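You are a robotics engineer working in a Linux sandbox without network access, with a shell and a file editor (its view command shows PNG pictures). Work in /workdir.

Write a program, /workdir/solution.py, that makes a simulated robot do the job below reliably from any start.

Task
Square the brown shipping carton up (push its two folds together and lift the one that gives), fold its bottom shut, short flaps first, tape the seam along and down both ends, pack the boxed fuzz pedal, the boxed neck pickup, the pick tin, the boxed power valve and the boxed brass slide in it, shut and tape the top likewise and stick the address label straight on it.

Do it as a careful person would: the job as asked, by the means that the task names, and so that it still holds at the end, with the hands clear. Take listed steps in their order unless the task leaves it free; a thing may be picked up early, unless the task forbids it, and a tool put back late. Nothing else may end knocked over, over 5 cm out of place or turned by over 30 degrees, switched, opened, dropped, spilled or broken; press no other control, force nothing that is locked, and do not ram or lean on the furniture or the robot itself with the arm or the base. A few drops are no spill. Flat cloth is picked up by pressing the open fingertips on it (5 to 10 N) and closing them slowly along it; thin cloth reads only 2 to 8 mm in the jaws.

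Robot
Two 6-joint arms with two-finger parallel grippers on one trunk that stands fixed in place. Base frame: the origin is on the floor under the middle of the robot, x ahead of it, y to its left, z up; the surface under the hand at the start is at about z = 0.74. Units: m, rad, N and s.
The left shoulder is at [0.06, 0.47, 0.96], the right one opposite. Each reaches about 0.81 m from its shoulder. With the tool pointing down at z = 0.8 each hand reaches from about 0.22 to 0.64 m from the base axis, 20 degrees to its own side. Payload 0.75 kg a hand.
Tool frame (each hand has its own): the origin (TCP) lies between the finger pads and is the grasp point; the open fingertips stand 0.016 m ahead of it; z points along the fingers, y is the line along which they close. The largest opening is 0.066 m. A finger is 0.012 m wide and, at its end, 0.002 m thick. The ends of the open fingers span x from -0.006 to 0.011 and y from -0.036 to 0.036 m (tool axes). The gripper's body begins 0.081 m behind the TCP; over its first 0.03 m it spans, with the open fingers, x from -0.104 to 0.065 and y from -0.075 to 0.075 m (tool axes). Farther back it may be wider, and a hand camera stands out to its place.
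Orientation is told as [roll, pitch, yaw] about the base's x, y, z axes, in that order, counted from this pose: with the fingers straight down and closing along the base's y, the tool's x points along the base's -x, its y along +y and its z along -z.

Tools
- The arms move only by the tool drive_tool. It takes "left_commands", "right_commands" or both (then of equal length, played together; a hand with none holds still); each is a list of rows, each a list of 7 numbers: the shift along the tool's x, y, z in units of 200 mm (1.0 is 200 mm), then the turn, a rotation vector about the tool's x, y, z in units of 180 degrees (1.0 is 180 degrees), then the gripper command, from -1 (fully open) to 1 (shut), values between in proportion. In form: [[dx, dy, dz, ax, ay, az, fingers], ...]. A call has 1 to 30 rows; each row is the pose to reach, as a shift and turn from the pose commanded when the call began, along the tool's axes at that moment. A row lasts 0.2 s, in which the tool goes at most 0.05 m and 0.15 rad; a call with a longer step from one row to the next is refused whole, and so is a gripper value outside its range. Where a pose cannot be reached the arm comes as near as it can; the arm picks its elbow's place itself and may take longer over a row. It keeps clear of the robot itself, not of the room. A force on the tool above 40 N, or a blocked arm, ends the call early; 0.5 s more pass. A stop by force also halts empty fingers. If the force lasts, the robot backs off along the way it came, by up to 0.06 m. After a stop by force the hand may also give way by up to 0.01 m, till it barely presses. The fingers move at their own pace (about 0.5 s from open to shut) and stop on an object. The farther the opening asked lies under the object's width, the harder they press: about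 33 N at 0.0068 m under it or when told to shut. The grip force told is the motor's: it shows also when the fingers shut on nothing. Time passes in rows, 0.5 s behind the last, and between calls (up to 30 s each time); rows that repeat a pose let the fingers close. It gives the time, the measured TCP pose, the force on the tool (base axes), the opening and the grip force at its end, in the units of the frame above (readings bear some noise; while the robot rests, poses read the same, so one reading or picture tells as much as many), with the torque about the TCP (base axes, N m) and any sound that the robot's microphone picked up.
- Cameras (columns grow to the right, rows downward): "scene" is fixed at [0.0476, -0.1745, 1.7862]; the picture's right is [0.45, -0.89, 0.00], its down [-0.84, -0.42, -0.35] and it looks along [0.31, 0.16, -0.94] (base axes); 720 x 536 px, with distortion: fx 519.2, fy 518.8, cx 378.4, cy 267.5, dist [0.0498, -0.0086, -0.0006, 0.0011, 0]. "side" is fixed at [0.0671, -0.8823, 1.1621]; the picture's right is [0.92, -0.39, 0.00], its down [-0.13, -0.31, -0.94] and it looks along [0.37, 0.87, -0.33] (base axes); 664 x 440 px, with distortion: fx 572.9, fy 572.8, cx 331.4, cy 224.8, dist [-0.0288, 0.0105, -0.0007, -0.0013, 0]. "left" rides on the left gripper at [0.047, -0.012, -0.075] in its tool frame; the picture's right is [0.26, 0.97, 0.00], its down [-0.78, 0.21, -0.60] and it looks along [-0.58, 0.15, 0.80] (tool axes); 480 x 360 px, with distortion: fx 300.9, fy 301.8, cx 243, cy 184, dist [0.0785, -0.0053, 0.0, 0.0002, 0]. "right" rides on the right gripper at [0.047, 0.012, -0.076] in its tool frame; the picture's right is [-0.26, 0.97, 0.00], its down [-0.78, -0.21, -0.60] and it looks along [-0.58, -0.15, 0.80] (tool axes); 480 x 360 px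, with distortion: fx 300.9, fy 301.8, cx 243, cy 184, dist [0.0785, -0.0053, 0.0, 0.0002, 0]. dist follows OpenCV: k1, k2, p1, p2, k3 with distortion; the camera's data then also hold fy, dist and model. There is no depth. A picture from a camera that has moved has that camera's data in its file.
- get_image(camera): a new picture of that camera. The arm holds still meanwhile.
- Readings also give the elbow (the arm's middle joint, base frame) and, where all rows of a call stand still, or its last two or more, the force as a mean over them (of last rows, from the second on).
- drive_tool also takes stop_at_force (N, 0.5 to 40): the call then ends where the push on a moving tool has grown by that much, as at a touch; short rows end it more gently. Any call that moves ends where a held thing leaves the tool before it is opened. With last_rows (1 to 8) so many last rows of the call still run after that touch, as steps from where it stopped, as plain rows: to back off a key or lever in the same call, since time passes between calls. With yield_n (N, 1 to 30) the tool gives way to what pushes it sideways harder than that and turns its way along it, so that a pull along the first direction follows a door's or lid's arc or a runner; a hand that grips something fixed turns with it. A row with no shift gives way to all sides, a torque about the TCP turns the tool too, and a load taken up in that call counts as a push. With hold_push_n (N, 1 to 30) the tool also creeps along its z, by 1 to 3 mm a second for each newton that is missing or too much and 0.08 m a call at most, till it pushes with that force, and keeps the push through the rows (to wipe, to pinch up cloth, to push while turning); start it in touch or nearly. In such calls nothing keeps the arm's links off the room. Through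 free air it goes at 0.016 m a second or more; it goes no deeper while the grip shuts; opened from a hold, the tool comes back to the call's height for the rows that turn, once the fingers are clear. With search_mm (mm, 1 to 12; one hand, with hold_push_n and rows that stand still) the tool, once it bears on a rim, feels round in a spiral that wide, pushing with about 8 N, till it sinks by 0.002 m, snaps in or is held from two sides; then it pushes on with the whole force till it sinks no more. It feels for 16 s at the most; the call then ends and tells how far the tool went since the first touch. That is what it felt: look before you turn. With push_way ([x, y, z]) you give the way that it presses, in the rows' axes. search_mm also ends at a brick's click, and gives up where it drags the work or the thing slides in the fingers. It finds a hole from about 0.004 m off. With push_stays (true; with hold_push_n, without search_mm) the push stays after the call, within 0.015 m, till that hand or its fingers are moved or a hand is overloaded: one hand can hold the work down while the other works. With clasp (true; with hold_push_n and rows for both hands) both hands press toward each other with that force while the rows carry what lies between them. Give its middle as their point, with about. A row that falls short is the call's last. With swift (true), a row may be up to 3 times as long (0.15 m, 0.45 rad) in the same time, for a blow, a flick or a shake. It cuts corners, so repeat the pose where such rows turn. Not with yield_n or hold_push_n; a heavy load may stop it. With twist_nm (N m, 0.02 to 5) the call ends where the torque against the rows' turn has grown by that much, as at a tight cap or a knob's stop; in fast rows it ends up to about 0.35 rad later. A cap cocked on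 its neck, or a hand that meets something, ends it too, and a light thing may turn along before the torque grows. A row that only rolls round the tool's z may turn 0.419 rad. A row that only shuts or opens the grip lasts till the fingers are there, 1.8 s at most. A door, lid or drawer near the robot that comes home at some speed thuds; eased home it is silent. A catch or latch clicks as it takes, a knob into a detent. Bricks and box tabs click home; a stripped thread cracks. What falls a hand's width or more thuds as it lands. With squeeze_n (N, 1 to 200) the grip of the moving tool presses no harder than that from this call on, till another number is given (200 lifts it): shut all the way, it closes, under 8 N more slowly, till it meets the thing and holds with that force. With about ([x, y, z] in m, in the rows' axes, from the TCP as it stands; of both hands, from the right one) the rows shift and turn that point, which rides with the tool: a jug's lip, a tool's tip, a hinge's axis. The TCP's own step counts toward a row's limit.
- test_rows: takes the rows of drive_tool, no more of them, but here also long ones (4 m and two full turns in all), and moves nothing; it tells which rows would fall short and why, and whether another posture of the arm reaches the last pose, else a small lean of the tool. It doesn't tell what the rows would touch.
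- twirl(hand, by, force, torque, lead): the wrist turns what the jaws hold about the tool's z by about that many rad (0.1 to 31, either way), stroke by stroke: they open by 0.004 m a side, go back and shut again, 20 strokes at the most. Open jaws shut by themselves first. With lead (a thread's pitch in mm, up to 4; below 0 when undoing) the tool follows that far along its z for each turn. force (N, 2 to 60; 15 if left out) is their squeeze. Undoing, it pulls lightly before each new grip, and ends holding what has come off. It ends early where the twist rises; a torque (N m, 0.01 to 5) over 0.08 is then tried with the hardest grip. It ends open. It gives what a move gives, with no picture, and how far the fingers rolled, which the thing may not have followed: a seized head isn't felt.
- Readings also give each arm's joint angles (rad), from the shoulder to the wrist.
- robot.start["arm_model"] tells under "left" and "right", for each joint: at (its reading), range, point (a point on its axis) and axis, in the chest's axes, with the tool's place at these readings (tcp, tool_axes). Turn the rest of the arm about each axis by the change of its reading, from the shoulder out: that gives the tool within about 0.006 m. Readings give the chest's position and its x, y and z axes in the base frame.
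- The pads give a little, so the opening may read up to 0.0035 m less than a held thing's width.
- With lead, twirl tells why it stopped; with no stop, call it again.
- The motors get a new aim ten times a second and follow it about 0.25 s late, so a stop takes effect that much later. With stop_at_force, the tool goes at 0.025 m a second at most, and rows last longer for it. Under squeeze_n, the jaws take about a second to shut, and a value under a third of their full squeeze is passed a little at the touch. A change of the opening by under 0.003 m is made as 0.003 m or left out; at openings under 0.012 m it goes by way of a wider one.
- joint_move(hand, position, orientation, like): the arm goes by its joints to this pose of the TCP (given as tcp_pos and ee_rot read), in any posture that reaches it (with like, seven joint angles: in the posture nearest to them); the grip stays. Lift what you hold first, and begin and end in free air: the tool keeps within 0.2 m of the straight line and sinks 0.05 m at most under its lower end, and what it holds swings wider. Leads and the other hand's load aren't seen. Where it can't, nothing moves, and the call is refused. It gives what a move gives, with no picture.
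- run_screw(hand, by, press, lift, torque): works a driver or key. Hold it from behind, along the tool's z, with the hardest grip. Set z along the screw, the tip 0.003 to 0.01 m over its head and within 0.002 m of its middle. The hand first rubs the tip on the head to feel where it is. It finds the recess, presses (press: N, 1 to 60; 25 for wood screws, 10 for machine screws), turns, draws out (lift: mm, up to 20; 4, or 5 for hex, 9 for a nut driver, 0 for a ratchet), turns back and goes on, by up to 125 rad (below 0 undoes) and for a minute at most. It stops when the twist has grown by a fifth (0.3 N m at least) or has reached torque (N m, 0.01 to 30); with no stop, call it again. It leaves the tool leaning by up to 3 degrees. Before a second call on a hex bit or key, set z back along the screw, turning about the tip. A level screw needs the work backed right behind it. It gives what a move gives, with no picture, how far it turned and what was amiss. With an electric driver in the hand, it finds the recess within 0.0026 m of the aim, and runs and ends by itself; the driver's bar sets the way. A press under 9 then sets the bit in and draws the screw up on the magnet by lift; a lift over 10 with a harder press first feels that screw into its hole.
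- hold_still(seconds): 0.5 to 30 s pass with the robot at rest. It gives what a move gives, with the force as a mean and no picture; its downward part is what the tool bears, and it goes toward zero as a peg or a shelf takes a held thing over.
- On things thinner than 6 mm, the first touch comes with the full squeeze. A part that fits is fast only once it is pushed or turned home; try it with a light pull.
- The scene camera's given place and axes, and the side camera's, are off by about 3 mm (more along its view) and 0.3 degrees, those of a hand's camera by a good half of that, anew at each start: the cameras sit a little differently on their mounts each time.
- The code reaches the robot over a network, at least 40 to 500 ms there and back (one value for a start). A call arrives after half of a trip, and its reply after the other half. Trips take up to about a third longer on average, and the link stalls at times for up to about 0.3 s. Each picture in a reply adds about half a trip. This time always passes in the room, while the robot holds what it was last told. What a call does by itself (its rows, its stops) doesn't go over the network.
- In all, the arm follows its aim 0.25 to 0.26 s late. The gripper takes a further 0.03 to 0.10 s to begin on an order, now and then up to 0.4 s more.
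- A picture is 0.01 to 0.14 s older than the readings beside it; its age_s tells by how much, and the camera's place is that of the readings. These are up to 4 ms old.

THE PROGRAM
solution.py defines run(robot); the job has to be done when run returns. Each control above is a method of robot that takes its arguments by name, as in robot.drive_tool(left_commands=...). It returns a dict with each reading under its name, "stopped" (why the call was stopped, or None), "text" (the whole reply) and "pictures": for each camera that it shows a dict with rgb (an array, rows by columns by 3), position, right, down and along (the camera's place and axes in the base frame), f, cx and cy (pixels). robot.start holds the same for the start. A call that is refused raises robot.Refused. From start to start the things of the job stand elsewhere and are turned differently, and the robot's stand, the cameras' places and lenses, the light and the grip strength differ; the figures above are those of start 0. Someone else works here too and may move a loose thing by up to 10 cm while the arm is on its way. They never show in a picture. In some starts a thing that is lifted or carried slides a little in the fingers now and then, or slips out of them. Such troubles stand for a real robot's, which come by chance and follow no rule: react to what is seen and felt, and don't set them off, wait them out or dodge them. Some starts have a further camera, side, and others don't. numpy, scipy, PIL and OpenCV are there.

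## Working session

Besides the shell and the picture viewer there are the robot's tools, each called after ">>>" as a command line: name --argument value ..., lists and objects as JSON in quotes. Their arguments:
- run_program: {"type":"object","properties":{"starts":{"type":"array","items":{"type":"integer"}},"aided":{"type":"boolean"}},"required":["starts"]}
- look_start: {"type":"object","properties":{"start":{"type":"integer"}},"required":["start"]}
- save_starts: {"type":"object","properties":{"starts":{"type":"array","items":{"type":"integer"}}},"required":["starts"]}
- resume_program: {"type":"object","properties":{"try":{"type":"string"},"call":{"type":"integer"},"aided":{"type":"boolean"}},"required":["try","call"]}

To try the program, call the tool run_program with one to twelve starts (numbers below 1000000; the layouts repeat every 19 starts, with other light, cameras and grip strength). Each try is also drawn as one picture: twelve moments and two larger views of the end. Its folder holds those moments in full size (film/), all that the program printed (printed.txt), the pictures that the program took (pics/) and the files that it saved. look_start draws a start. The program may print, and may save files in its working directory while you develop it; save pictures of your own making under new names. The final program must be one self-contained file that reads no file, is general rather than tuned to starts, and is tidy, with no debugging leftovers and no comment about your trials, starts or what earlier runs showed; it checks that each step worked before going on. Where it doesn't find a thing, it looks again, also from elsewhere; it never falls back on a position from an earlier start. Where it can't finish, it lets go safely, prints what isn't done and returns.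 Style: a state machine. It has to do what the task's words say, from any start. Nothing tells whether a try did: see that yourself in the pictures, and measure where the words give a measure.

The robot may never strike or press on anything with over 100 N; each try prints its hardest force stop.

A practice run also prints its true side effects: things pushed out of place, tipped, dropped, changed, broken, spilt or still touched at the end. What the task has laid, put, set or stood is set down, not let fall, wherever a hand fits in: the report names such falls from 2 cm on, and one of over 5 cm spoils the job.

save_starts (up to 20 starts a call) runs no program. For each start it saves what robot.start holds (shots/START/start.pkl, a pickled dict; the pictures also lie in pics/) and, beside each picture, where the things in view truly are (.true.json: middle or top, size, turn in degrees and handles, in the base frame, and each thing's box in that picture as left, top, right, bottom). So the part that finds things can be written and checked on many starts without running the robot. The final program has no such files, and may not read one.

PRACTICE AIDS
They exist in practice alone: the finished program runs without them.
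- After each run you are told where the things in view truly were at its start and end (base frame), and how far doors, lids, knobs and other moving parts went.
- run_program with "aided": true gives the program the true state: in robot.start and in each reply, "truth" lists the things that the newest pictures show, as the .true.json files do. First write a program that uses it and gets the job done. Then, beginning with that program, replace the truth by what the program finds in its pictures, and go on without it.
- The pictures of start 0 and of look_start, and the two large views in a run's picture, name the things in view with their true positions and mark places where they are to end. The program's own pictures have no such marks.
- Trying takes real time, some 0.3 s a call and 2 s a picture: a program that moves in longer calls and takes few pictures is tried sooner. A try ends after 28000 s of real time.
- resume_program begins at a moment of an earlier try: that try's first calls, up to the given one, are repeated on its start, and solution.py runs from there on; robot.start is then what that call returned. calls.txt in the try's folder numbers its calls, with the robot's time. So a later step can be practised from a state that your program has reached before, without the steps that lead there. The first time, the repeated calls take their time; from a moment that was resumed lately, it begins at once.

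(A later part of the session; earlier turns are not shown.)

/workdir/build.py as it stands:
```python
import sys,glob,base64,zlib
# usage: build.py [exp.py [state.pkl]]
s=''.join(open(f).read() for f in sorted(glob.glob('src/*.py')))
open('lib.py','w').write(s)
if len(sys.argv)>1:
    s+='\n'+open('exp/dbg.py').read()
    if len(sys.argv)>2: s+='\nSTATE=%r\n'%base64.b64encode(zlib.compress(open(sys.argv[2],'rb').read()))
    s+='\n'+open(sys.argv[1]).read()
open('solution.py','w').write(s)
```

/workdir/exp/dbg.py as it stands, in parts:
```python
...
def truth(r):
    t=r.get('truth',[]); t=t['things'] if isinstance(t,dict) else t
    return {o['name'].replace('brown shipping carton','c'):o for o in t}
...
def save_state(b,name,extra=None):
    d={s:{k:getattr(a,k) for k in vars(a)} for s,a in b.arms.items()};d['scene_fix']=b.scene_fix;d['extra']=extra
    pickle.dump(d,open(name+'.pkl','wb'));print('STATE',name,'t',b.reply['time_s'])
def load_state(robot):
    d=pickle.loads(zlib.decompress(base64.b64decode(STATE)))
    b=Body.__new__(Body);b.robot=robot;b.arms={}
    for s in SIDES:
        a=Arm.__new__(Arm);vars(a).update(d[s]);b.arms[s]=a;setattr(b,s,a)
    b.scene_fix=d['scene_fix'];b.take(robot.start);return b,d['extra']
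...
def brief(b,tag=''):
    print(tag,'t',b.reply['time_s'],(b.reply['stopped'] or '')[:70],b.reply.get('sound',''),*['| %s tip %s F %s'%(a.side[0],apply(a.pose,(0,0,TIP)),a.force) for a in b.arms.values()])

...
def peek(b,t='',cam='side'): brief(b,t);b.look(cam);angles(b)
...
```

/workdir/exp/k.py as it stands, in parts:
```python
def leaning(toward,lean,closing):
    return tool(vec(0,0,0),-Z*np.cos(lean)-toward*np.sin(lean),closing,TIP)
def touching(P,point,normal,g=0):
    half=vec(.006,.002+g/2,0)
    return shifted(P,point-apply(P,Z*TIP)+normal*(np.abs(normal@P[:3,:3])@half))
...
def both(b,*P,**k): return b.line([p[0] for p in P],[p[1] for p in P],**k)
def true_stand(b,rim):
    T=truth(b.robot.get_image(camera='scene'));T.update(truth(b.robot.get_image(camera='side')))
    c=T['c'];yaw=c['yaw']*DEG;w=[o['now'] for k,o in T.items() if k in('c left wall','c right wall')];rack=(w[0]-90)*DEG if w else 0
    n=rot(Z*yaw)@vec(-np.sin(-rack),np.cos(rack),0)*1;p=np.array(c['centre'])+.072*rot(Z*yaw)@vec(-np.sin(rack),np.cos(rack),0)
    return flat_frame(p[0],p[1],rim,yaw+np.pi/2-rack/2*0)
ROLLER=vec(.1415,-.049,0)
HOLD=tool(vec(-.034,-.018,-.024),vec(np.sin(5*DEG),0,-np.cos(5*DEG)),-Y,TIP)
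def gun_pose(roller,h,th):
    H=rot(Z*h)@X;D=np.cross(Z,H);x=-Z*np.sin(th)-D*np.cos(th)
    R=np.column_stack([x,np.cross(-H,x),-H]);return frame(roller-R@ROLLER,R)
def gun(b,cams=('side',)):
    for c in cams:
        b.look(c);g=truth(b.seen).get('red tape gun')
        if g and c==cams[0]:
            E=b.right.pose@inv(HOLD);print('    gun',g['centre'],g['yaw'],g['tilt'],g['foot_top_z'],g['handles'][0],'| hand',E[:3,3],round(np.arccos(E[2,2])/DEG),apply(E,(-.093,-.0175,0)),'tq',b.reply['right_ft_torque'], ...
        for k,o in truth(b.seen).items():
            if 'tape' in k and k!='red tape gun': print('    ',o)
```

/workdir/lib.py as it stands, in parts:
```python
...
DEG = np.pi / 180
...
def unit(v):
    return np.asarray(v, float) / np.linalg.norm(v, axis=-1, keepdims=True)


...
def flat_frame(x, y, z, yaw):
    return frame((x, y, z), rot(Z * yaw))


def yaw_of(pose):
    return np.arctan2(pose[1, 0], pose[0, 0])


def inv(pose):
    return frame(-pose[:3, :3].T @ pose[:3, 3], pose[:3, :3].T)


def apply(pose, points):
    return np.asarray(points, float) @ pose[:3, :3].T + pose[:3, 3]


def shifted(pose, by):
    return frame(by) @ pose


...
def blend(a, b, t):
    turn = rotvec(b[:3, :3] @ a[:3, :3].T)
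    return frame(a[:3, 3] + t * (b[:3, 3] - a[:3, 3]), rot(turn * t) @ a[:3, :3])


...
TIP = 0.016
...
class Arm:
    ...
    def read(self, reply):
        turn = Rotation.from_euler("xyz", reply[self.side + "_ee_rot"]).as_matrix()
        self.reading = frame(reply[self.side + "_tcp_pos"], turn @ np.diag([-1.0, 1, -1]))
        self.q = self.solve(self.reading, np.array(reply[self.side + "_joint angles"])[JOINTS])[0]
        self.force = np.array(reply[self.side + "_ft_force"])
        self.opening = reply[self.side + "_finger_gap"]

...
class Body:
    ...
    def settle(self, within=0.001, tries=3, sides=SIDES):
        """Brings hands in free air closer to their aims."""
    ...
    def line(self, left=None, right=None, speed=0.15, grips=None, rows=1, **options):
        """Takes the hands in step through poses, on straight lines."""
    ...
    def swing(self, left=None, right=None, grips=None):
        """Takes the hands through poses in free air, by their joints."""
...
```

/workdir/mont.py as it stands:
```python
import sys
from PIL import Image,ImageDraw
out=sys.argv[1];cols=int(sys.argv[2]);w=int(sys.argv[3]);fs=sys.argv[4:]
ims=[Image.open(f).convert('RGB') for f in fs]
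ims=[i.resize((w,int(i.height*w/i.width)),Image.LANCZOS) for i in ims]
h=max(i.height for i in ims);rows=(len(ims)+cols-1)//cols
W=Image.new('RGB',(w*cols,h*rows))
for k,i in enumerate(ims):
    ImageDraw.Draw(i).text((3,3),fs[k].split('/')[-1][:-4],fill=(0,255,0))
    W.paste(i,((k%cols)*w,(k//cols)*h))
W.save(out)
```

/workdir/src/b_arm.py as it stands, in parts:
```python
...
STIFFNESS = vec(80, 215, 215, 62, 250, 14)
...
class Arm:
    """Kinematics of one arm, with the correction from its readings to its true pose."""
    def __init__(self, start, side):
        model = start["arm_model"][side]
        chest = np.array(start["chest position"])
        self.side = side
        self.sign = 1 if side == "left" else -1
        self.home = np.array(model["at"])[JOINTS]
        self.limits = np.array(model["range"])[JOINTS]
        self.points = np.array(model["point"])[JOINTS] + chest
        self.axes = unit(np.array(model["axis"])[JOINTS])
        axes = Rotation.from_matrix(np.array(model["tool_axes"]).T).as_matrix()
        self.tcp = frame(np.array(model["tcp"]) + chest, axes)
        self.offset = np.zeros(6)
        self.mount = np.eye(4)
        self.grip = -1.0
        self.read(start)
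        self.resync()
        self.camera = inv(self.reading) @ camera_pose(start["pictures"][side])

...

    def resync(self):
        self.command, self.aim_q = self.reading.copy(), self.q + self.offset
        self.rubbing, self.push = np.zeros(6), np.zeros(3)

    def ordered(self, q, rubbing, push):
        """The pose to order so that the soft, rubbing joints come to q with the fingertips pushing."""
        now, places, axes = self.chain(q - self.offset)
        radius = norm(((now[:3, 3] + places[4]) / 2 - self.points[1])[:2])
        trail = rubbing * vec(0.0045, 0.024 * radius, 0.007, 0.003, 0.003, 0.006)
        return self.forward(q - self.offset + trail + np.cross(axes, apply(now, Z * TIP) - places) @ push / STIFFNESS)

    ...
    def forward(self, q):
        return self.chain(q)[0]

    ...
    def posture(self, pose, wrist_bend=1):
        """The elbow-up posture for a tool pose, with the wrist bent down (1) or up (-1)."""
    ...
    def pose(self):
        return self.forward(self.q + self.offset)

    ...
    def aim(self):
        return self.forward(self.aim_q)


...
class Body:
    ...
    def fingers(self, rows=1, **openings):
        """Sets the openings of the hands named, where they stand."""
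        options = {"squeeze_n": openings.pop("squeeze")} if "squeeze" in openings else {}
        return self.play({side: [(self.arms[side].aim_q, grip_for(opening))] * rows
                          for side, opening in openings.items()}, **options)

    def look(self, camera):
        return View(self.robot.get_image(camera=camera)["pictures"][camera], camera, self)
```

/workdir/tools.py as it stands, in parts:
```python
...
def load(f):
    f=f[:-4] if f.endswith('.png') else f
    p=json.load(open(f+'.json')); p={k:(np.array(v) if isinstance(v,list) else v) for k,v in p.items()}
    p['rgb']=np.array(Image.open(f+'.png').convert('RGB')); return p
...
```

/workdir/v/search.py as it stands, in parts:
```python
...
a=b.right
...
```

```bash
cd /workdir; cat >> exp/k.py <<'EOF'
def corner(S,s,back=0,z=-.022,g=.04,lean=45):
    n=s*unit(S[:3,0]+S[:3,1]);c=apply(S,(s*.074,s*.104,z))
    P=leaning(n,lean*DEG,s*np.cross(Z,n)*s)
    return shifted(P,c-n*(g/2-back-.005)-apply(P,Z*TIP))
EOF
cat exp/k.py - > exp/t12.py <<'EOF'
def run(robot):
    b,S=load_state(robot);g=grip_for
    S=true_stand(b,.912);f,a=S[:3,0],S[:3,1]
    def K(phi,lift=0,y=.045): return touching(leaning(a,37*DEG,-f),apply(S,(.072-.068*np.sin(phi*DEG)+.002,y,.058*np.cos(phi*DEG)+.002+lift)),Z)
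    b.line(left=[shifted(b.left.aim,Z*.05+a*.05),K(0,.04,.08),K(0,.03)],grips=dict(left=g(.028)),free=True);b.settle(sides=['left'])
    b.line(left=K(0),speed=.06);peek(b,'fork')
    b.line(left=[K(p) for p in(15,30)],speed=.06,grips=dict(left=g(.014)),pushes=dict(left=-f*3));peek(b,'B30')
    b.line(left=[K(p) for p in(45,60)],speed=.06,pushes=dict(left=-f*2-Z*4));peek(b,'B60')
    b.line(left=[K(p) for p in(75,92)],speed=.06,pushes=dict(left=-Z*7));peek(b,'B90')
    b.line([shifted(b.left.aim,Z*.09),shifted(b.left.aim,Z*.1+a*.1)],[shifted(b.right.aim,Z*.09),shifted(b.right.aim,Z*.1-a*.1)],speed=.1,free=True);peek(b,'off')
    S=true_stand(b,.912)
    b.swing(*[shifted(corner(S,s,.05),Z*.06) for s in(1,-1)],grips=dict(left=g(.04),right=g(.04)))
    both(b,[corner(S,s,.025) for s in(1,-1)],free=True);b.settle()
    both(b,[corner(S,s,-.001) for s in(1,-1)],speed=.05);peek(b,'caught')
    G=flat_frame(.39,0,.912,65*DEG)
    for ts in((.125,.25,.375,.5),(.625,.75,.875,1)):
        both(b,*[[corner(blend(S,G,t),s,-.001) for s in(1,-1)] for t in ts],speed=.12);peek(b,'yaw')
    both(b,[corner(G,s,.03) for s in(1,-1)],[shifted(corner(G,s,.05),Z*.12) for s in(1,-1)],free=True);peek(b,'free')
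    S=true_stand(b,.912);f,a=S[:3,0],S[:3,1];print(S[:3,3],yaw_of(S)/DEG);save_state(b,'t12a',S)
    def A(z): return touching(leaning(a,35*DEG,-f),apply(S,(0,.075,z)),Z)
    b.line(left=A(.07),grips=dict(left=-1),free=True);b.settle(sides=['left'])
    b.line(left=[A(.04),A(0)],speed=.06,grips=dict(left=[-1,g(.04)]),pushes=dict(left=-Z*8));peek(b,'held');save_state(b,'t12b',S)
EOF
python3 build.py exp/t12.py t10b.pkl && C="dict(centre=[.308,-.07,.861],yaw=-85) if calls<12 else dict(centre=[.36,-.065,.861],yaw=-25)" python3 dry.py
```

```text
  File "/workdir/dry.py", line 36, in <module>
    with contextlib.redirect_stdout(io.StringIO()): ns['run'](f)
                                                    ~~~~~~~~~^^^
  File "solution.py", line 615, in run
    b.swing(*[shifted(corner(S,s,.05),Z*.06) for s in(1,-1)],grips=dict(left=g(.04),right=g(.04)))
    ~~~~~~~^^^^^^^^^^^^^^^^^^^^^^^^^^^^^^^^^^^^^^^^^^^^^^^^^^^^^^^^^^^^^^^^^^^^^^^^^^^^^^^^^^^^^^^
  File "solution.py", line 330, in swing
    raise Trouble(f"the {side} hand cannot reach its goal")
Trouble: the left hand cannot reach its goal

{'left': array([ 41.,   8.,  94.,  29.,  55., 118.]), 'right': array([ 23.,  -0.,  99.,  32.,  71., 100.])}
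```

```bash
cd /workdir && sed -i 's/P=leaning(n,lean\*DEG,s\*np.cross(Z,n)\*s)/P=leaning(unit(n+s*Y),lean*DEG,np.cross(Z,n)*s)/' exp/k.py exp/t12.py && tail -5 exp/k.py && python3 build.py exp/t12.py t10b.pkl && C="dict(centre=[.308,-.07,.861],yaw=-85) if calls<12 else dict(centre=[.36,-.065,.861],yaw=-25)" python3 dry.py
```

```text
            if 'tape' in k and k!='red tape gun': print('    ',o)
def corner(S,s,back=0,z=-.022,g=.04,lean=45):
    n=s*unit(S[:3,0]+S[:3,1]);c=apply(S,(s*.074,s*.104,z))
    P=leaning(unit(n+s*Y),lean*DEG,np.cross(Z,n)*s)
    return shifted(P,c-n*(g/2-back-.005)-apply(P,Z*TIP))
  File "/workdir/dry.py", line 36, in <module>
    with contextlib.redirect_stdout(io.StringIO()): ns['run'](f)
                                                    ~~~~~~~~~^^^
  File "solution.py", line 624, in run
    b.line(left=A(.07),grips=dict(left=-1),free=True);b.settle(sides=['left'])
    ~~~~~~^^^^^^^^^^^^^^^^^^^^^^^^^^^^^^^^^^^^^^^^^^^
  File "solution.py", line 315, in line
    raise Trouble(f"the {side} hand cannot reach along its way")
Trouble: the left hand cannot reach along its way

{'left': array([ 38., -10., 120.,  42.,  43., 115.]), 'right': array([ 22.,  22.,  77.,  46.,  74., -95.])}
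```

```bash
cd /workdir && python3 - <<'EOF'
s=open('exp/t12.py').read()
s=s.replace("leaning(a,35*DEG,-f),apply(S,(0,.075,z))","leaning(a,42*DEG,f),apply(S,(0,.075,z))").replace("b.line(left=A(.07),grips=dict(left=-1),free=True)","b.swing(left=[shifted(A(.14),a*.03),A(.07)],grips=dict(left=-1))")
open('exp/t12.py','w').write(s)
EOF
python3 build.py exp/t12.py t10b.pkl && C="dict(centre=[.308,-.07,.861],yaw=-85) if calls<14 else dict(centre=[.36,-.065,.861],yaw=-25)" python3 dry.py
```

```text
dry ok: 38 s, 23 calls
```

>>> resume_program --try "051_start11" --call 99 --aided true

```text
start 11: the program ran to its end; ended at 144 s after 39 calls; force stops 0; side effects: mo carton front bottom is still touched; picture: runs/054_start11/film.png
truly, at the start (base frame, m): brown shipping carton middle [0.384, 0.023, 0.742], turned -85.0 degrees; boxed fuzz pedal middle [0.515, 0.307, 0.768], turned -88.0 degrees; brown shipping carton inside top [0.339, 0.019, 0.813], turned -85.0 degrees; boxed neck pickup middle [0.432, 0.312, 0.759], turned -93.0 degrees; pick tin middle [0.35, 0.322, 0.754], turned -85.0 degrees; boxed power valve middle [0.495, 0.209, 0.762], turned 1.0 degrees; boxed brass slide middle [0.365, 0.22, 0.759], turned -4.0 degrees; address label middle [0.362, -0.45, 0.815], turned -90.0 degrees; brown shipping carton back bottom flap middle [0.309, -0.124, 0.751], turned to 0.0 degrees (shut 90.0, open 0.0); order tray middle [0.43, 0.272, 0.746], turned -90.0 degrees; brown shipping carton right bottom flap middle [0.316, -0.153, 0.744], turned to -0.0 degrees (shut 90.0, open 0.0); brown shipping carton front bottom flap middle [0.298, 0.016, 0.742], turned to 0.0 degrees (shut 90.0, open 0.0); brown shipping carton back wall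 middle [0.395, -0.117, 0.751], turned to 178.0 degrees (shut 90.0, open 0.0); brown shipping carton left bottom flap middle [0.299, 0.046, 0.748], turned to 0.0 degrees (shut 90.0, open 0.0); brown shipping carton left wall middle [0.381, 0.053, 0.748], turned to 2.0 degrees (shut 90.0, open 0.0); brown shipping carton left top flap middle [0.463, 0.06, 0.748], turned to 0.0 degrees (shut 90.0, open 0.0)
truly, at the end (base frame, m): brown shipping carton middle [0.357, -0.06, 0.861], turned -26.0 degrees; boxed fuzz pedal middle [0.515, 0.307, 0.768], turned -88.0 degrees; brown shipping carton inside top [0.389, 0.004, 0.906], turned -26.0 degrees; boxed neck pickup middle [0.432, 0.312, 0.759], turned -93.0 degrees; pick tin middle [0.35, 0.322, 0.754], turned -85.0 degrees; boxed power valve middle [0.495, 0.209, 0.762], turned 1.0 degrees; boxed brass slide middle [0.365, 0.22, 0.759], turned -4.0 degrees; address label middle [0.362, -0.45, 0.815], turned -90.0 degrees; brown shipping carton left bottom flap middle [0.332, 0.03, 0.908], turned to 90.0 degrees (shut 90.0, open 0.0); brown shipping carton left wall middle [0.3, 0.048, 0.861], turned to 87.2 degrees (shut 90.0, open 0.0); brown shipping carton front bottom flap middle [0.373, -0.028, 0.912], turned to 90.3 degrees (shut 90.0, open 0.0); brown shipping carton back bottom flap middle [0.421, 0.055, 0.946], turned to 19.7 degrees (shut 90.0, open 0.0); brown shipping carton back wall middle [0.426, 0.066, 0.861], turned to 92.8 degrees (shut 90.0, open 0.0); brown shipping carton left top flap middle [0.3, 0.048, 0.779], turned to 0.0 degrees (shut 90.0, open 0.0); brown shipping carton right bottom flap middle [0.452, -0.025, 0.908], turned to 90.0 degrees (shut 90.0, open 0.0); brown shipping carton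 front top flap middle [0.358, -0.059, 0.775], turned to 2.5 degrees (shut 90.0, open 0.0)
truly, parts that move: brown shipping carton back bottom flap turns from 90 (shut) to 0 (open) degrees: 0 at the start, -1.4 to 42.3 on the way, 19.7 at the end; brown shipping carton right bottom flap turns from 90 (shut) to 0 (open) degrees: -0 at the start, -0 to 90 on the way, 90 at the end; brown shipping carton front bottom flap turns from 90 (shut) to 0 (open) degrees: 0 at the start, 0 to 90.3 on the way, 90.3 at the end; brown shipping carton back wall turns from 90 (shut) to 0 (open) degrees: 178 at the start, 92.7 to 178 on the way, 92.8 at the end; brown shipping carton left bottom flap turns from 90 (shut) to 0 (open) degrees: 0 at the start, 0 to 90 on the way, 90 at the end; brown shipping carton left wall turns from 90 (shut) to 0 (open) degrees: 2 at the start, 2 to 87.3 on the way, 87.2 at the end; brown shipping carton left top flap turns from 90 (shut) to 0 (open) degrees: 0 at the start, 0 to 0 on the way, 0 at the end; brown shipping carton right wall turns from 90 (shut) to 0 (open) degrees: 87.2 at the start, 87.2 to 87.3 on the way, 87.2 at the end
fork t 110.9   | l tip [ 0.45  -0.018  0.977] F [-0.2 -0.4  1.3] | r tip [ 0.376 -0.119  0.913] F [-0.6  0.  13.2]
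     backB=-1 backW=93 frontB=90 leftB=90 leftW=87 rightB=90 rightW=87 | ([0.308, -0.07, 0.861], -85.0, 90)
B30 t 112.2   | l tip [ 0.425 -0.015  0.969] F [10.7 -4.9  0.6] | r tip [ 0.374 -0.117  0.913] F [-2.8 -1.4 11.9]
     backB=11 backW=93 frontB=90 leftB=90 leftW=87 rightB=90 rightW=87 | ([0.304, -0.071, 0.861], -82.0, 90)
B60 t 113.4   | l tip [ 0.397 -0.018  0.956] F [ 4.6 -1.6  7.2] | r tip [ 0.374 -0.117  0.913] F [-2.3 -0.9 13.2]
     backB=42 backW=93 frontB=90 leftB=90 leftW=87 rightB=90 rightW=87 | ([0.304, -0.071, 0.861], -82.0, 90)
B90 t 115.3   | l tip [ 0.403 -0.02   0.948] F [-1.4  6.8 23.1] | r tip [ 0.374 -0.117  0.912] F [-2.5 -0.2 11.7]
     backB=42 backW=93 frontB=90 leftB=90 leftW=87 rightB=90 rightW=87 | ([0.304, -0.071, 0.861], -82.0, 90)
  ! 117.0 stopped in row 5 (left hand) : the held thing left the tool; the commanded pose is now the measured one
off t 119.0   | l tip [0.372 0.078 1.015] F [ 3.6 -4.5  0.5] | r tip [ 0.385 -0.219  1.015] F [5.2 2.2 1.2]
     backB=20 backW=93 frontB=52 leftB=89 leftW=87 rightB=88 rightW=87 | ([0.277, -0.089, 0.861], -74.0, 90)
caught t 128.8   | l tip [0.382 0.035 0.89 ] F [-4.1  3.5  0.5] | r tip [ 0.312 -0.179  0.889] F [-3.5 -2.8  0.3]
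     backB=20 backW=93 frontB=52 leftB=89 leftW=87 rightB=88 rightW=87 | ([0.277, -0.089, 0.861], -74.0, 90)
yaw t 130.4   | l tip [0.357 0.075 0.892] F [ 4.4 -2.9 -2.4] | r tip [ 0.38  -0.147  0.886] F [-5.5 -2.3  0.3]
     backB=20 backW=93 frontB=52 leftB=89 leftW=87 rightB=88 rightW=87 | ([0.311, -0.08, 0.861], -50.0, 90)
yaw t 131.9   | l tip [0.332 0.095 0.893] F [ 3.1 -2.8 -1.5] | r tip [ 0.446 -0.098  0.884] F [-4.8 -2.6  0.4]
     backB=20 backW=93 frontB=52 leftB=89 leftW=87 rightB=88 rightW=87 | ([0.357, -0.066, 0.861], -25.0, 90)
free t 133.9   | l tip [0.315 0.147 1.013] F [ 0.8 -0.6 -2.1] | r tip [ 0.464 -0.143  1.004] F [ 0.   0.6 -3.2]
     backB=20 backW=93 frontB=52 leftB=89 leftW=87 rightB=88 rightW=87 | ([0.357, -0.066, 0.861], -25.0, 90)
[ 0.391 -0.002  0.912] 65.0
STATE t12a t 133.9
held t 143.8   | l tip [0.323 0.029 0.917] F [-4.   2.6 14.3] | r tip [ 0.465 -0.144  1.007] F [ 0.6  0.  -1.8]
     backB=20 backW=93 frontB=90 frontT=2 leftB=90 leftW=87 rightB=90 | ([0.357, -0.06, 0.861], -26.0, 90)
STATE t12b t 143.8
```

```bash
cd /workdir; python3 - <<'EOF'
s=open('exp/t12.py').read()
i=s.index("    def K(phi");j=s.index("    S=true_stand(b,.912)\n    b.swing")
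s=s[:i]+'''    def P(z): return touching(leaning(a,25*DEG,a),apply(S,(-.035,.045,z)),Z)
    b.line(left=[shifted(b.left.aim,Z*.04),P(.04)],grips=dict(left=1),free=True);b.settle(sides=['left'])
    b.line(left=P(0),speed=.06,pushes=dict(left=-Z*8));peek(b,'Lon')
    def K(phi,lift=0,y=-.04,r=.057):
        c,s=np.cos(phi*DEG),np.sin(phi*DEG)
        return touching(leaning(-a,35*DEG,f),apply(S,(.072-r*s+.002*c-.014,y,r*c+.002*s+lift)),Z)
    b.line(right=[shifted(b.right.aim,Z*.09),K(-8,.04),K(-8,.03)],grips=dict(right=g(.028)),free=True);b.settle(sides=['right'])
    b.line(right=K(-8),speed=.06);peek(b,'fork')
    b.line(right=[K(p) for p in(0,15,30)],speed=.06,pushes=dict(right=-f*4));peek(b,'B30')
    b.line(right=[K(p) for p in(45,60)],speed=.06,pushes=dict(right=-f*3-Z*4));peek(b,'B60')
    b.line(right=[K(p) for p in(75,90)],speed=.06,pushes=dict(right=-Z*7));peek(b,'B90')
    b.line([shifted(b.left.aim,Z*.03-f*.01),shifted(b.left.aim,Z*.06-f*.03),shifted(b.left.aim,Z*.1+a*.1)],[K(60,.003),K(40,.02),K(40,.06,-.14)],speed=.1,free=True);peek(b,'off')
'''+s[j:]
open('exp/t13.py','w').write(s.replace('t12','t13'))
EOF
python3 build.py exp/t13.py t10b.pkl && C="dict(centre=[.308,-.07,.861],yaw=-85) if calls<16 else dict(centre=[.36,-.065,.861],yaw=-25)" python3 dry.py
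```

```text
dry ok: 47 s, 28 calls
```

>>> resume_program --try "051_start11" --call 99 --aided true

```text
start 11: the program ran to its end; ended at 149 s after 43 calls; force stops 0; side effects: mo carton back bottom is still touched; mo carton front bottom is still touched; picture: runs/055_start11/film.png
truly, at the start (base frame, m): brown shipping carton middle [0.384, 0.023, 0.742], turned -85.0 degrees; boxed fuzz pedal middle [0.515, 0.307, 0.768], turned -88.0 degrees; brown shipping carton inside top [0.339, 0.019, 0.813], turned -85.0 degrees; boxed neck pickup middle [0.432, 0.312, 0.759], turned -93.0 degrees; pick tin middle [0.35, 0.322, 0.754], turned -85.0 degrees; boxed power valve middle [0.495, 0.209, 0.762], turned 1.0 degrees; boxed brass slide middle [0.365, 0.22, 0.759], turned -4.0 degrees; address label middle [0.362, -0.45, 0.815], turned -90.0 degrees; brown shipping carton back bottom flap middle [0.309, -0.124, 0.751], turned to 0.0 degrees (shut 90.0, open 0.0); order tray middle [0.43, 0.272, 0.746], turned -90.0 degrees; brown shipping carton right bottom flap middle [0.316, -0.153, 0.744], turned to -0.0 degrees (shut 90.0, open 0.0); brown shipping carton front bottom flap middle [0.298, 0.016, 0.742], turned to 0.0 degrees (shut 90.0, open 0.0); brown shipping carton back wall middle [0.395, -0.117, 0.751], turned to 178.0 degrees (shut 90.0, open 0.0); brown shipping carton left bottom flap middle [0.299, 0.046, 0.748], turned to 0.0 degrees (shut 90.0, open 0.0); brown shipping carton left wall middle [0.381, 0.053, 0.748], turned to 2.0 degrees (shut 90.0, open 0.0); brown shipping carton left top flap middle [0.463, 0.06, 0.748], turned to 0.0 degrees (shut 90.0, open 0.0)
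truly, at the end (base frame, m): brown shipping carton middle [0.359, -0.067, 0.861], turned -24.0 degrees; boxed fuzz pedal middle [0.515, 0.307, 0.768], turned -88.0 degrees; brown shipping carton inside top [0.388, -0.002, 0.906], turned -24.0 degrees; boxed neck pickup middle [0.432, 0.312, 0.759], turned -93.0 degrees; pick tin middle [0.35, 0.322, 0.754], turned -85.0 degrees; boxed power valve middle [0.495, 0.209, 0.762], turned 1.0 degrees; boxed brass slide middle [0.365, 0.22, 0.759], turned -4.0 degrees; address label middle [0.362, -0.45, 0.815], turned -90.0 degrees; brown shipping carton left bottom flap middle [0.33, 0.023, 0.908], turned to 90.0 degrees (shut 90.0, open 0.0); brown shipping carton left wall middle [0.299, 0.039, 0.861], turned to 87.2 degrees (shut 90.0, open 0.0); brown shipping carton front bottom flap middle [0.374, -0.035, 0.912], turned to 90.3 degrees (shut 90.0, open 0.0); brown shipping carton back bottom flap middle [0.409, 0.028, 0.912], turned to 90.3 degrees (shut 90.0, open 0.0); brown shipping carton back wall middle [0.424, 0.061, 0.861], turned to 92.8 degrees (shut 90.0, open 0.0); brown shipping carton left top flap middle [0.299, 0.039, 0.779], turned to 0.0 degrees (shut 90.0, open 0.0); brown shipping carton right bottom flap middle [0.452, -0.029, 0.908], turned to 90.0 degrees (shut 90.0, open 0.0); brown shipping carton front top flap middle [0.359, -0.066, 0.775], turned to 1.8 degrees (shut 90.0, open 0.0)
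truly, parts that move: brown shipping carton back bottom flap turns from 90 (shut) to 0 (open) degrees: 0 at the start, -1.4 to 90.3 on the way, 90.3 at the end; brown shipping carton right bottom flap turns from 90 (shut) to 0 (open) degrees: -0 at the start, -0 to 90 on the way, 90 at the end; brown shipping carton front bottom flap turns from 90 (shut) to 0 (open) degrees: 0 at the start, 0 to 90.3 on the way, 90.3 at the end; brown shipping carton back wall turns from 90 (shut) to 0 (open) degrees: 178 at the start, 92.4 to 178 on the way, 92.8 at the end; brown shipping carton left bottom flap turns from 90 (shut) to 0 (open) degrees: 0 at the start, 0 to 90 on the way, 90 at the end; brown shipping carton left wall turns from 90 (shut) to 0 (open) degrees: 2 at the start, 2 to 87.6 on the way, 87.2 at the end; brown shipping carton left top flap turns from 90 (shut) to 0 (open) degrees: 0 at the start, 0 to 0 on the way, 0 at the end; brown shipping carton right wall turns from 90 (shut) to 0 (open) degrees: 87.2 at the start, 87.2 to 87.6 on the way, 87.5 at the end
Lon t 111.6   | l tip [ 0.343 -0.022  0.911] F [-2.5  6.7 15.7] | r tip [ 0.377 -0.119  0.913] F [ 1.1 -0.3 10.6]
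     backB=-1 backW=93 frontB=90 leftB=90 leftW=87 rightB=90 rightW=87 | ([0.309, -0.07, 0.861], -85.0, 90)
fork t 117.2   | l tip [ 0.342 -0.025  0.911] F [-0.7  2.  13.8] | r tip [ 0.451 -0.101  0.974] F [0.9 1.6 2. ]
     backB=-1 backW=93 frontB=90 leftB=90 leftW=87 rightB=90 rightW=87 | ([0.307, -0.072, 0.861], -86.0, 90)
B30 t 118.8   | l tip [ 0.337 -0.027  0.911] F [-3.2  1.8 13. ] | r tip [ 0.421 -0.107  0.969] F [9.6 1.3 0.5]
     backB=13 backW=93 frontB=90 leftB=90 leftW=87 rightB=90 rightW=87 | ([0.302, -0.074, 0.861], -87.0, 90)
B60 t 120.1   | l tip [ 0.337 -0.027  0.911] F [-1.3  1.8 13.6] | r tip [ 0.397 -0.108  0.953] F [6.  0.2 7.6]
     backB=42 backW=93 frontB=90 leftB=90 leftW=87 rightB=90 rightW=87 | ([0.301, -0.074, 0.861], -87.0, 90)
B90 t 121.4   | l tip [ 0.338 -0.027  0.911] F [-1.8  3.2 11. ] | r tip [ 0.386 -0.109  0.916] F [ 1.8 -0.2  6.9]
     backB=87 backW=93 frontB=90 leftB=90 leftW=87 rightB=90 rightW=87 | ([0.302, -0.074, 0.861], -87.0, 90)
off t 124.3   | l tip [0.333 0.075 1.015] F [ 3.8 -5.4  1. ] | r tip [ 0.415 -0.205  1.021] F [5.  2.8 0.7]
     backB=42 backW=92 frontB=53 leftB=89 leftW=88 rightB=88 rightW=88 | ([0.298, -0.071, 0.861], -89.0, 90)
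caught t 134.0   | l tip [0.431 0.022 0.89 ] F [ 6.7 -4.5 -1.7] | r tip [ 0.31  -0.168  0.889] F [-3.3 -3.5 -0.5]
     backB=42 backW=92 frontB=53 leftB=89 leftW=88 rightB=88 rightW=88 | ([0.298, -0.071, 0.861], -89.0, 90)
yaw t 135.7   | l tip [0.382 0.076 0.893] F [ 4.3 -2.4 -2.2] | r tip [ 0.377 -0.148  0.889] F [-2.6 -2.5  0.5]
     backB=42 backW=92 frontB=52 leftB=89 leftW=88 rightB=88 rightW=88 | ([0.316, -0.073, 0.861], -58.0, 90)
yaw t 137.2   | l tip [0.333 0.097 0.893] F [ 3.4 -2.5 -2.4] | r tip [ 0.448 -0.098  0.886] F [-4.6 -2.7  0.9]
     backB=42 backW=92 frontB=52 leftB=89 leftW=88 rightB=88 rightW=88 | ([0.359, -0.065, 0.861], -25.0, 90)
free t 139.1   | l tip [0.311 0.146 1.012] F [-0.1 -0.5 -3.5] | r tip [ 0.465 -0.145  1.005] F [-0.5  0.7 -3.2]
     backB=42 backW=92 frontB=52 leftB=89 leftW=88 rightB=88 rightW=88 | ([0.359, -0.065, 0.861], -25.0, 90)
[ 0.392 -0.001  0.912] 65.0
STATE t13a t 139.1
held t 148.7   | l tip [0.323 0.028 0.917] F [-1.8  1.1 15.2] | r tip [ 0.467 -0.146  1.009] F [ 1.6  0.2 -2.1]
     backB=90 backW=93 frontB=90 frontT=2 leftB=90 leftW=87 rightB=90 | ([0.359, -0.067, 0.861], -24.0, 90)
STATE t13b t 148.7
```

```bash
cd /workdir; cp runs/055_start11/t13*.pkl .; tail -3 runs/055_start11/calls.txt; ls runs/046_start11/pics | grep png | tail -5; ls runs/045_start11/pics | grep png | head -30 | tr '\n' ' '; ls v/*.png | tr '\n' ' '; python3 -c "
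import json
d=json.load(open('shots/11/pics/000_scene.true.json'))
t=d['things'] if isinstance(d,dict) else d
print([k for k in d] if isinstance(d,dict) else '')
for o in t:
    if 'tape' in o['name'] or 'label' in o['name']: print(o)
print([o['name'] for o in t])"
```

```text
140 146.9 s drive_tool
141 148.7 s drive_tool
142 148.8 s get_image
051_side.png
052_scene.png
054_scene.png
056_left.png
059_left.png
000_left.png 000_right.png 000_scene.png 000_side.png 007_side.png 008_right.png 012_side.png 014_side.png 015_right.png 018_side.png 020_side.png 021_right.png 023_side.png 025_side.png 028_side.png 030_side.png 032_side.png 034_side.png 035_right.png 036_scene.png v/a.png v/b.png v/c.png v/c0.png v/c1.png v/c10.png v/c11.png v/c12.png v/c13.png v/c2.png v/c3.png v/c4.png v/c5.png v/c6.png v/c7.png v/c9.png v/card.png v/m.png v/m0.png v/m12.png v/m18.png v/m6.png ['time_s', 'things']
{'name': 'address label', 'centre': [0.362, -0.45, 0.815], 'size': [0.06, 0.09, 0.0], 'yaw': -90.0, 'tilt': 0, 'foot_top_z': [0.814, 0.816], 'box': [612, 228, 657, 284]}
['brown shipping carton', 'boxed fuzz pedal', 'brown shipping carton inside', 'boxed neck pickup', 'pick tin', 'boxed power valve', 'boxed brass slide', 'address label', 'brown shipping carton back bottom flap', 'order tray', 'brown shipping carton right bottom flap', 'brown shipping carton front bottom flap', 'brown shipping carton back wall', 'brown shipping carton left bottom flap', 'brown shipping carton left wall', 'brown shipping carton left top flap']
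```

```bash
cd /workdir && python3 mont.py v/m.png 2 640 runs/046_start11/pics/056_left.png runs/046_start11/pics/059_left.png
```

```text
(no output)
```

View /workdir/v/m.png

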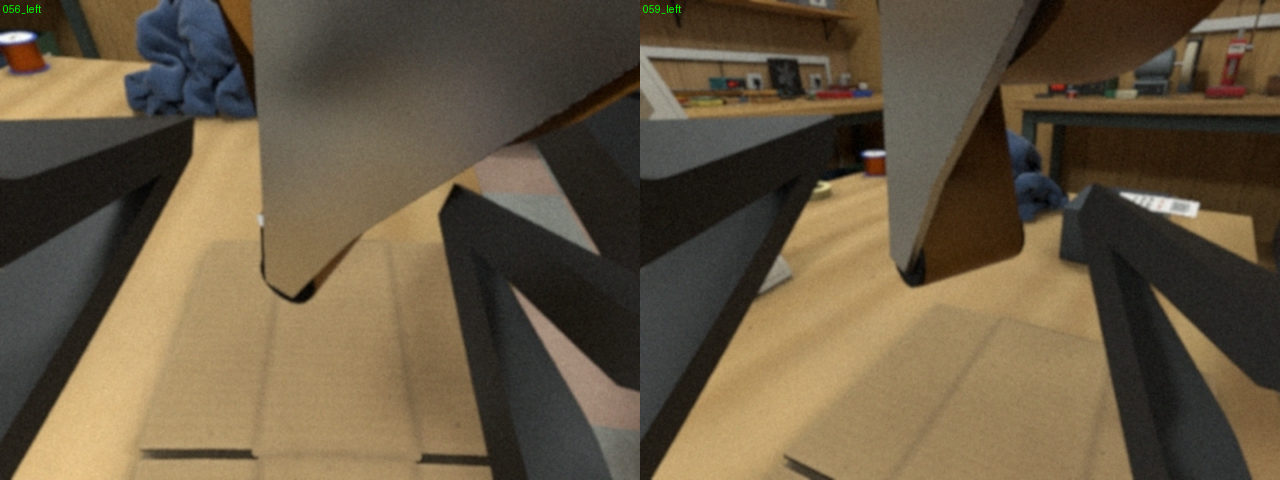

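View /workdir/v/card.png

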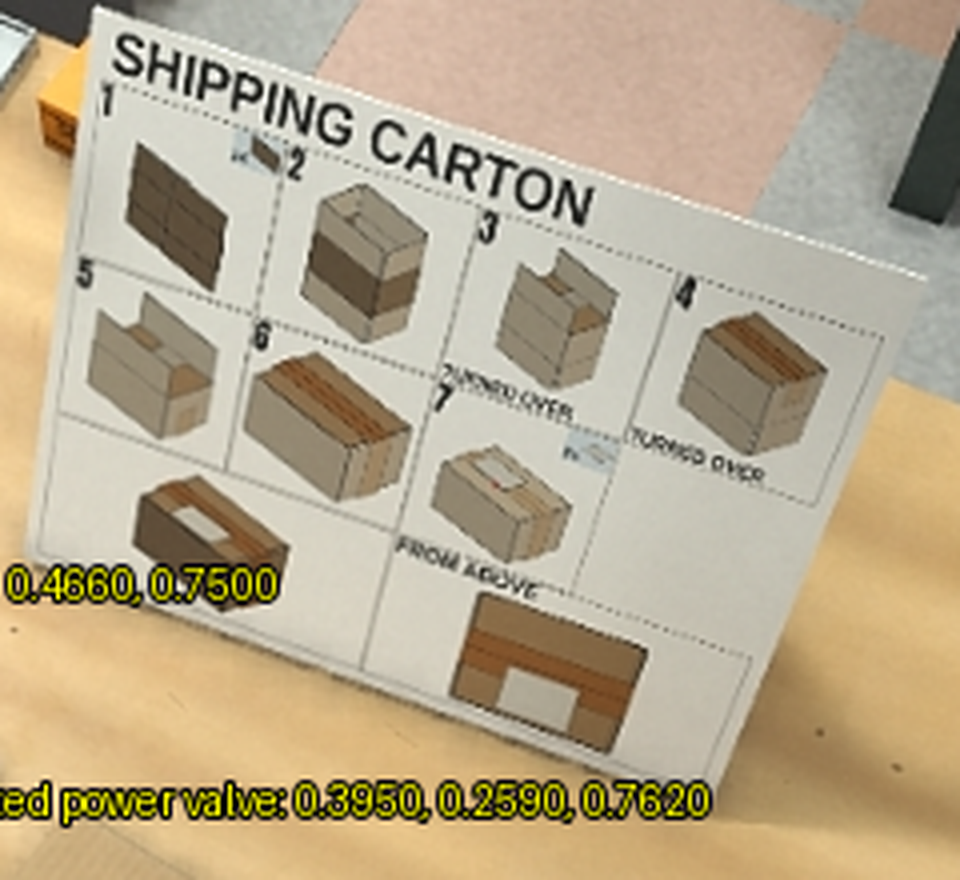

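```bash
cd /workdir && python3 - <<'EOF'
s=open('src/b_arm.py').read()
s=s.replace('''        self.grip = -1.0
        self.read(start)''','''        self.grip = -1.0
        self.carry()
        self.read(start)''')
s=s.replace('''    def resync(self):''','''    def carry(self, weight=0.0, middle=Z * 0, point=Z * TIP):
        """Tells what the hand bears, and with which point it pushes (both in the tool's frame)."""
        self.weight, self.middle, self.point = weight, middle, point

    def resync(self):''')
s=s.replace('''        return self.forward(q - self.offset + trail + np.cross(axes, apply(now, Z * TIP) - places) @ push / STIFFNESS)''','''        torque = (np.cross(axes, apply(now, self.point) - places) @ push
                  + np.cross(axes, apply(now, self.middle) - places) @ Z * self.weight)
        return self.forward(q - self.offset + trail + torque / STIFFNESS)''')
open('src/b_arm.py','w').write(s)
s=open('exp/dbg.py').read()
s=s.replace("a=Arm.__new__(Arm);vars(a)","a=Arm.__new__(Arm);a.carry();vars(a)")
open('exp/dbg.py','w').write(s)
EOF
cat >> exp/k.py <<'EOF'
def news(b,cams=('side',)):
    for c in cams:
        b.look(c)
        for k,o in truth(b.seen).items():
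            if 'tape' in k and k!='red tape gun': print('    ',o)
def roller(b): return apply(b.right.pose@inv(HOLD),ROLLER)
def seam(S,u,z,th): return gun_pose(apply(S,(0,u,z)),yaw_of(S),th*DEG)@HOLD
EOF
cat exp/k.py - > exp/u1.py <<'EOF'
def run(robot):
    b,S=load_state(robot);g=grip_for
    S=true_stand(b,.912);f,a=S[:3,0],S[:3,1]
    G=flat_frame(.457,-.294,.769,3*DEG);P=G@HOLD
    b.swing(right=[shifted(b.right.aim,Z*.05-Y*.1),shifted(P,Z*.2),shifted(P,Z*.08)],grips=dict(right=g(.04)));b.settle(sides=['right'])
    b.line(right=P,speed=.08,free=True);b.settle(sides=['right'])
    b.fingers(right=0,rows=5,squeeze=200);brief(b,'gripped')
    b.right.carry(4.0,apply(inv(HOLD),(.02,0,0)),apply(inv(HOLD),ROLLER))
    b.line(right=shifted(P,Z*.3),speed=.12,holding=True);gun(b)
    def rep(t,cams=('side',)):
        peek(b,t);print('     roller',apply(inv(S),roller(b)),'aim',apply(inv(S)@b.right.aim@inv(HOLD),ROLLER));gun(b,cams)
    b.swing(right=b.right.posture(shifted(seam(S,-.14,.06,88),-f*.1),-1));rep('swung')
    b.line(right=[seam(S,-.14,.0,88),seam(S,-.135,-.045,88)],holding=True);rep('before',('side','right'));save_state(b,'u1a',S)
    e=.1035+.012
    def go(*pts,push,**k): b.line(right=[seam(S,*p) for p in pts],pushes=dict(right=push),holding=True,speed=.05,**k)
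    go((-e,-.045,88),push=a*5,rows=5);rep('wall')
    go((-e,-.004,88),push=a*5);rep('up')
    go((-.112,.009,84),(-.1035,.0135,80),push=-Z*6);rep('corner')
    go((-.02,.0135,70),push=-Z*6);rep('top',('side','scene','right'));save_state(b,'u1b',S)
    b.line(right=seam(S,-.02,.05,70),holding=True,speed=.05);rep('lifted',('side','scene','right','left'))
EOF
python3 build.py exp/u1.py t13b.pkl && C="dict(centre=[.36,-.065,.861],yaw=-25)" python3 dry.py
```

```text
dry ok: 36 s, 18 callscall 11 right near singular: q4 2 jump 15 [ 21.   6.  98. -71. -29.  43.]
```

>>> resume_program --try "055_start11" --call 142 --aided true

```text
start 11: the program ran to its end; ended at 186 s after 41 calls; force stops 0; side effects: mo carton back bottom is still touched; mo carton front bottom is still touched; mo gun is still touched; picture: runs/056_start11/film.png
truly, at the start (base frame, m): brown shipping carton middle [0.384, 0.023, 0.742], turned -85.0 degrees; boxed fuzz pedal middle [0.515, 0.307, 0.768], turned -88.0 degrees; brown shipping carton inside top [0.339, 0.019, 0.813], turned -85.0 degrees; boxed neck pickup middle [0.432, 0.312, 0.759], turned -93.0 degrees; pick tin middle [0.35, 0.322, 0.754], turned -85.0 degrees; boxed power valve middle [0.495, 0.209, 0.762], turned 1.0 degrees; boxed brass slide middle [0.365, 0.22, 0.759], turned -4.0 degrees; address label middle [0.362, -0.45, 0.815], turned -90.0 degrees; brown shipping carton back bottom flap middle [0.309, -0.124, 0.751], turned to 0.0 degrees (shut 90.0, open 0.0); order tray middle [0.43, 0.272, 0.746], turned -90.0 degrees; brown shipping carton right bottom flap middle [0.316, -0.153, 0.744], turned to -0.0 degrees (shut 90.0, open 0.0); brown shipping carton front bottom flap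 middle [0.298, 0.016, 0.742], turned to 0.0 degrees (shut 90.0, open 0.0); brown shipping carton back wall middle [0.395, -0.117, 0.751], turned to 178.0 degrees (shut 90.0, open 0.0); brown shipping carton left bottom flap middle [0.299, 0.046, 0.748], turned to 0.0 degrees (shut 90.0, open 0.0); brown shipping carton left wall middle [0.381, 0.053, 0.748], turned to 2.0 degrees (shut 90.0, open 0.0); brown shipping carton left top flap middle [0.463, 0.06, 0.748], turned to 0.0 degrees (shut 90.0, open 0.0)
truly, at the end (base frame, m): brown shipping carton middle [0.359, -0.067, 0.861], turned -24.0 degrees; boxed fuzz pedal middle [0.515, 0.307, 0.768], turned -88.0 degrees; brown shipping carton inside top [0.388, -0.002, 0.906], turned -24.0 degrees; boxed neck pickup middle [0.432, 0.312, 0.759], turned -93.0 degrees; pick tin middle [0.35, 0.322, 0.754], turned -85.0 degrees; boxed power valve middle [0.495, 0.209, 0.762], turned 1.0 degrees; boxed brass slide middle [0.365, 0.22, 0.759], turned -4.0 degrees; address label middle [0.362, -0.45, 0.815], turned -90.0 degrees; brown shipping carton left bottom flap middle [0.33, 0.022, 0.908], turned to 90.0 degrees (shut 90.0, open 0.0); red tape gun middle [0.409, -0.009, 1.103], turned -22.0 degrees; brown shipping carton left wall middle [0.299, 0.039, 0.861], turned to 87.2 degrees (shut 90.0, open 0.0); brown shipping carton front bottom flap middle [0.374, -0.035, 0.912], turned to 90.3 degrees (shut 90.0, open 0.0); brown shipping carton back bottom flap middle [0.409, 0.028, 0.912], turned to 90.3 degrees (shut 90.0, open 0.0); brown shipping carton back wall middle [0.424, 0.061, 0.861], turned to 92.8 degrees (shut 90.0, open 0.0); brown shipping carton left top flap middle [0.299, 0.039, 0.779], turned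 to 0.0 degrees (shut 90.0, open 0.0); brown shipping carton right bottom flap middle [0.452, -0.029, 0.908], turned to 90.0 degrees (shut 90.0, open 0.0)
truly, parts that move: brown shipping carton back bottom flap turns from 90 (shut) to 0 (open) degrees: 0 at the start, -1.4 to 90.3 on the way, 90.3 at the end; brown shipping carton right bottom flap turns from 90 (shut) to 0 (open) degrees: -0 at the start, -0 to 90 on the way, 90 at the end; brown shipping carton front bottom flap turns from 90 (shut) to 0 (open) degrees: 0 at the start, 0 to 90.3 on the way, 90.3 at the end; brown shipping carton back wall turns from 90 (shut) to 0 (open) degrees: 178 at the start, 92.4 to 178 on the way, 92.8 at the end; brown shipping carton left bottom flap turns from 90 (shut) to 0 (open) degrees: 0 at the start, 0 to 90 on the way, 90 at the end; brown shipping carton left wall turns from 90 (shut) to 0 (open) degrees: 2 at the start, 2 to 87.6 on the way, 87.2 at the end; brown shipping carton left top flap turns from 90 (shut) to 0 (open) degrees: 0 at the start, 0 to 0 on the way, 0 at the end; brown shipping carton right wall turns from 90 (shut) to 0 (open) degrees: 87.2 at the start, 87.2 to 87.6 on the way, 87.5 at the end
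   roller [-0.001 -0.136 -0.047] aim [-0.    -0.135 -0.045]
    gun [0.555, -0.072, 1.011] -20.0 90 [0.855, 1.167] [0.536, -0.064, 1.104] | hand [ 0.555 -0.075  1.008] 90 [ 0.536 -0.066  1.1  ] tq [0.0, 0.12, -0.06] 0.0219
STATE u1a t 174.8
  ! 176.6 heard : rip
wall t 176.6   | l tip [0.322 0.027 0.917] F [-2.   2.1 14.8] | r tip [ 0.531 -0.039  1.037] F [10.2  1.8 -4.2]
     backB=90 backW=93 frontB=90 leftB=90 leftW=87 rightB=90 | ([0.359, -0.067, 0.861], -24.0, 90)
     roller [-0.002 -0.11  -0.05 ] aim [-0.    -0.115 -0.045]
    gun [0.539, -0.066, 1.006] -25.0 90 [0.85, 1.162] [0.519, -0.057, 1.099] | hand [ 0.537 -0.068  1.003] 89 [ 0.522 -0.06   1.096] tq [-0.28, -0.58, 0.07] 0.0224
  ! 178.4 heard : rip
up t 178.4   | l tip [0.322 0.027 0.917] F [-1.6  1.4 14.9] | r tip [ 0.53  -0.037  1.074] F [ 4.1 -1.4 -7.9]
     backB=90 backW=93 frontB=90 leftB=90 leftW=87 rightB=90 | ([0.359, -0.067, 0.861], -24.0, 90)
     roller [-0.002 -0.107 -0.013] aim [ 0.    -0.115 -0.004]
    gun [0.537, -0.064, 1.043] -25.0 90 [0.886, 1.2] [0.517, -0.055, 1.136] | hand [ 0.536 -0.067  1.04 ] 89 [ 0.521 -0.058  1.133] tq [-0.14, -0.61, 0.04] 0.0226
corner t 180.2   | l tip [0.322 0.027 0.917] F [ 0.2  1.5 13.7] | r tip [ 0.503 -0.027  1.081] F [ 7.4  3.3 -2.8]
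     backB=90 backW=93 frontB=90 leftB=90 leftW=87 rightB=90 | ([0.359, -0.067, 0.861], -24.0, 90)
     roller [-0.008 -0.112 -0.008] aim [-0.    -0.103  0.014]
    gun [0.516, -0.057, 1.053] -20.0 91 [0.889, 1.217] [0.481, -0.043, 1.14] | hand [ 0.514 -0.06   1.052] 88 [ 0.485 -0.043  1.14 ] tq [0.02, -0.04, 0.08] 0.0222
  ! 183.4 heard : rip, rip
top t 183.4   | l tip [0.323 0.027 0.917] F [-0.9  1.4 13.9] | r tip [0.394 0.023 1.092] F [4.5 5.  0.4]
     backB=90 backW=93 frontB=90 leftB=90 leftW=87 rightB=90 | ([0.359, -0.067, 0.861], -24.0, 90)
     roller [-0.003 -0.025  0.005] aim [-0.    -0.02   0.014]
    gun [0.416, -0.01, 1.072] -22.0 90 [0.909, 1.235] [0.356, 0.014, 1.142] | hand [ 0.41  -0.012  1.067] 89 [0.366 0.01  1.148] tq [0.01, -0.19, 0.05] 0.0246
STATE u1b t 183.4
lifted t 185.3   | l tip [0.323 0.027 0.917] F [-1.   1.7 13.4] | r tip [0.393 0.023 1.131] F [ 0.7  0.6 -7.9]
     backB=90 backW=93 frontB=90 frontT=2 leftB=90 leftW=87 rightB=90 | ([0.359, -0.067, 0.861], -24.0, 90)
     roller [-0.004 -0.022  0.044] aim [ 0.   -0.02  0.05]
    gun [0.409, -0.009, 1.102] -22.0 91 [0.937, 1.268] [0.365, 0.01, 1.184] | hand [ 0.409 -0.011  1.106] 89 [0.365 0.011 1.187] tq [0.15, 0.07, 0.05] 0.0219
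```

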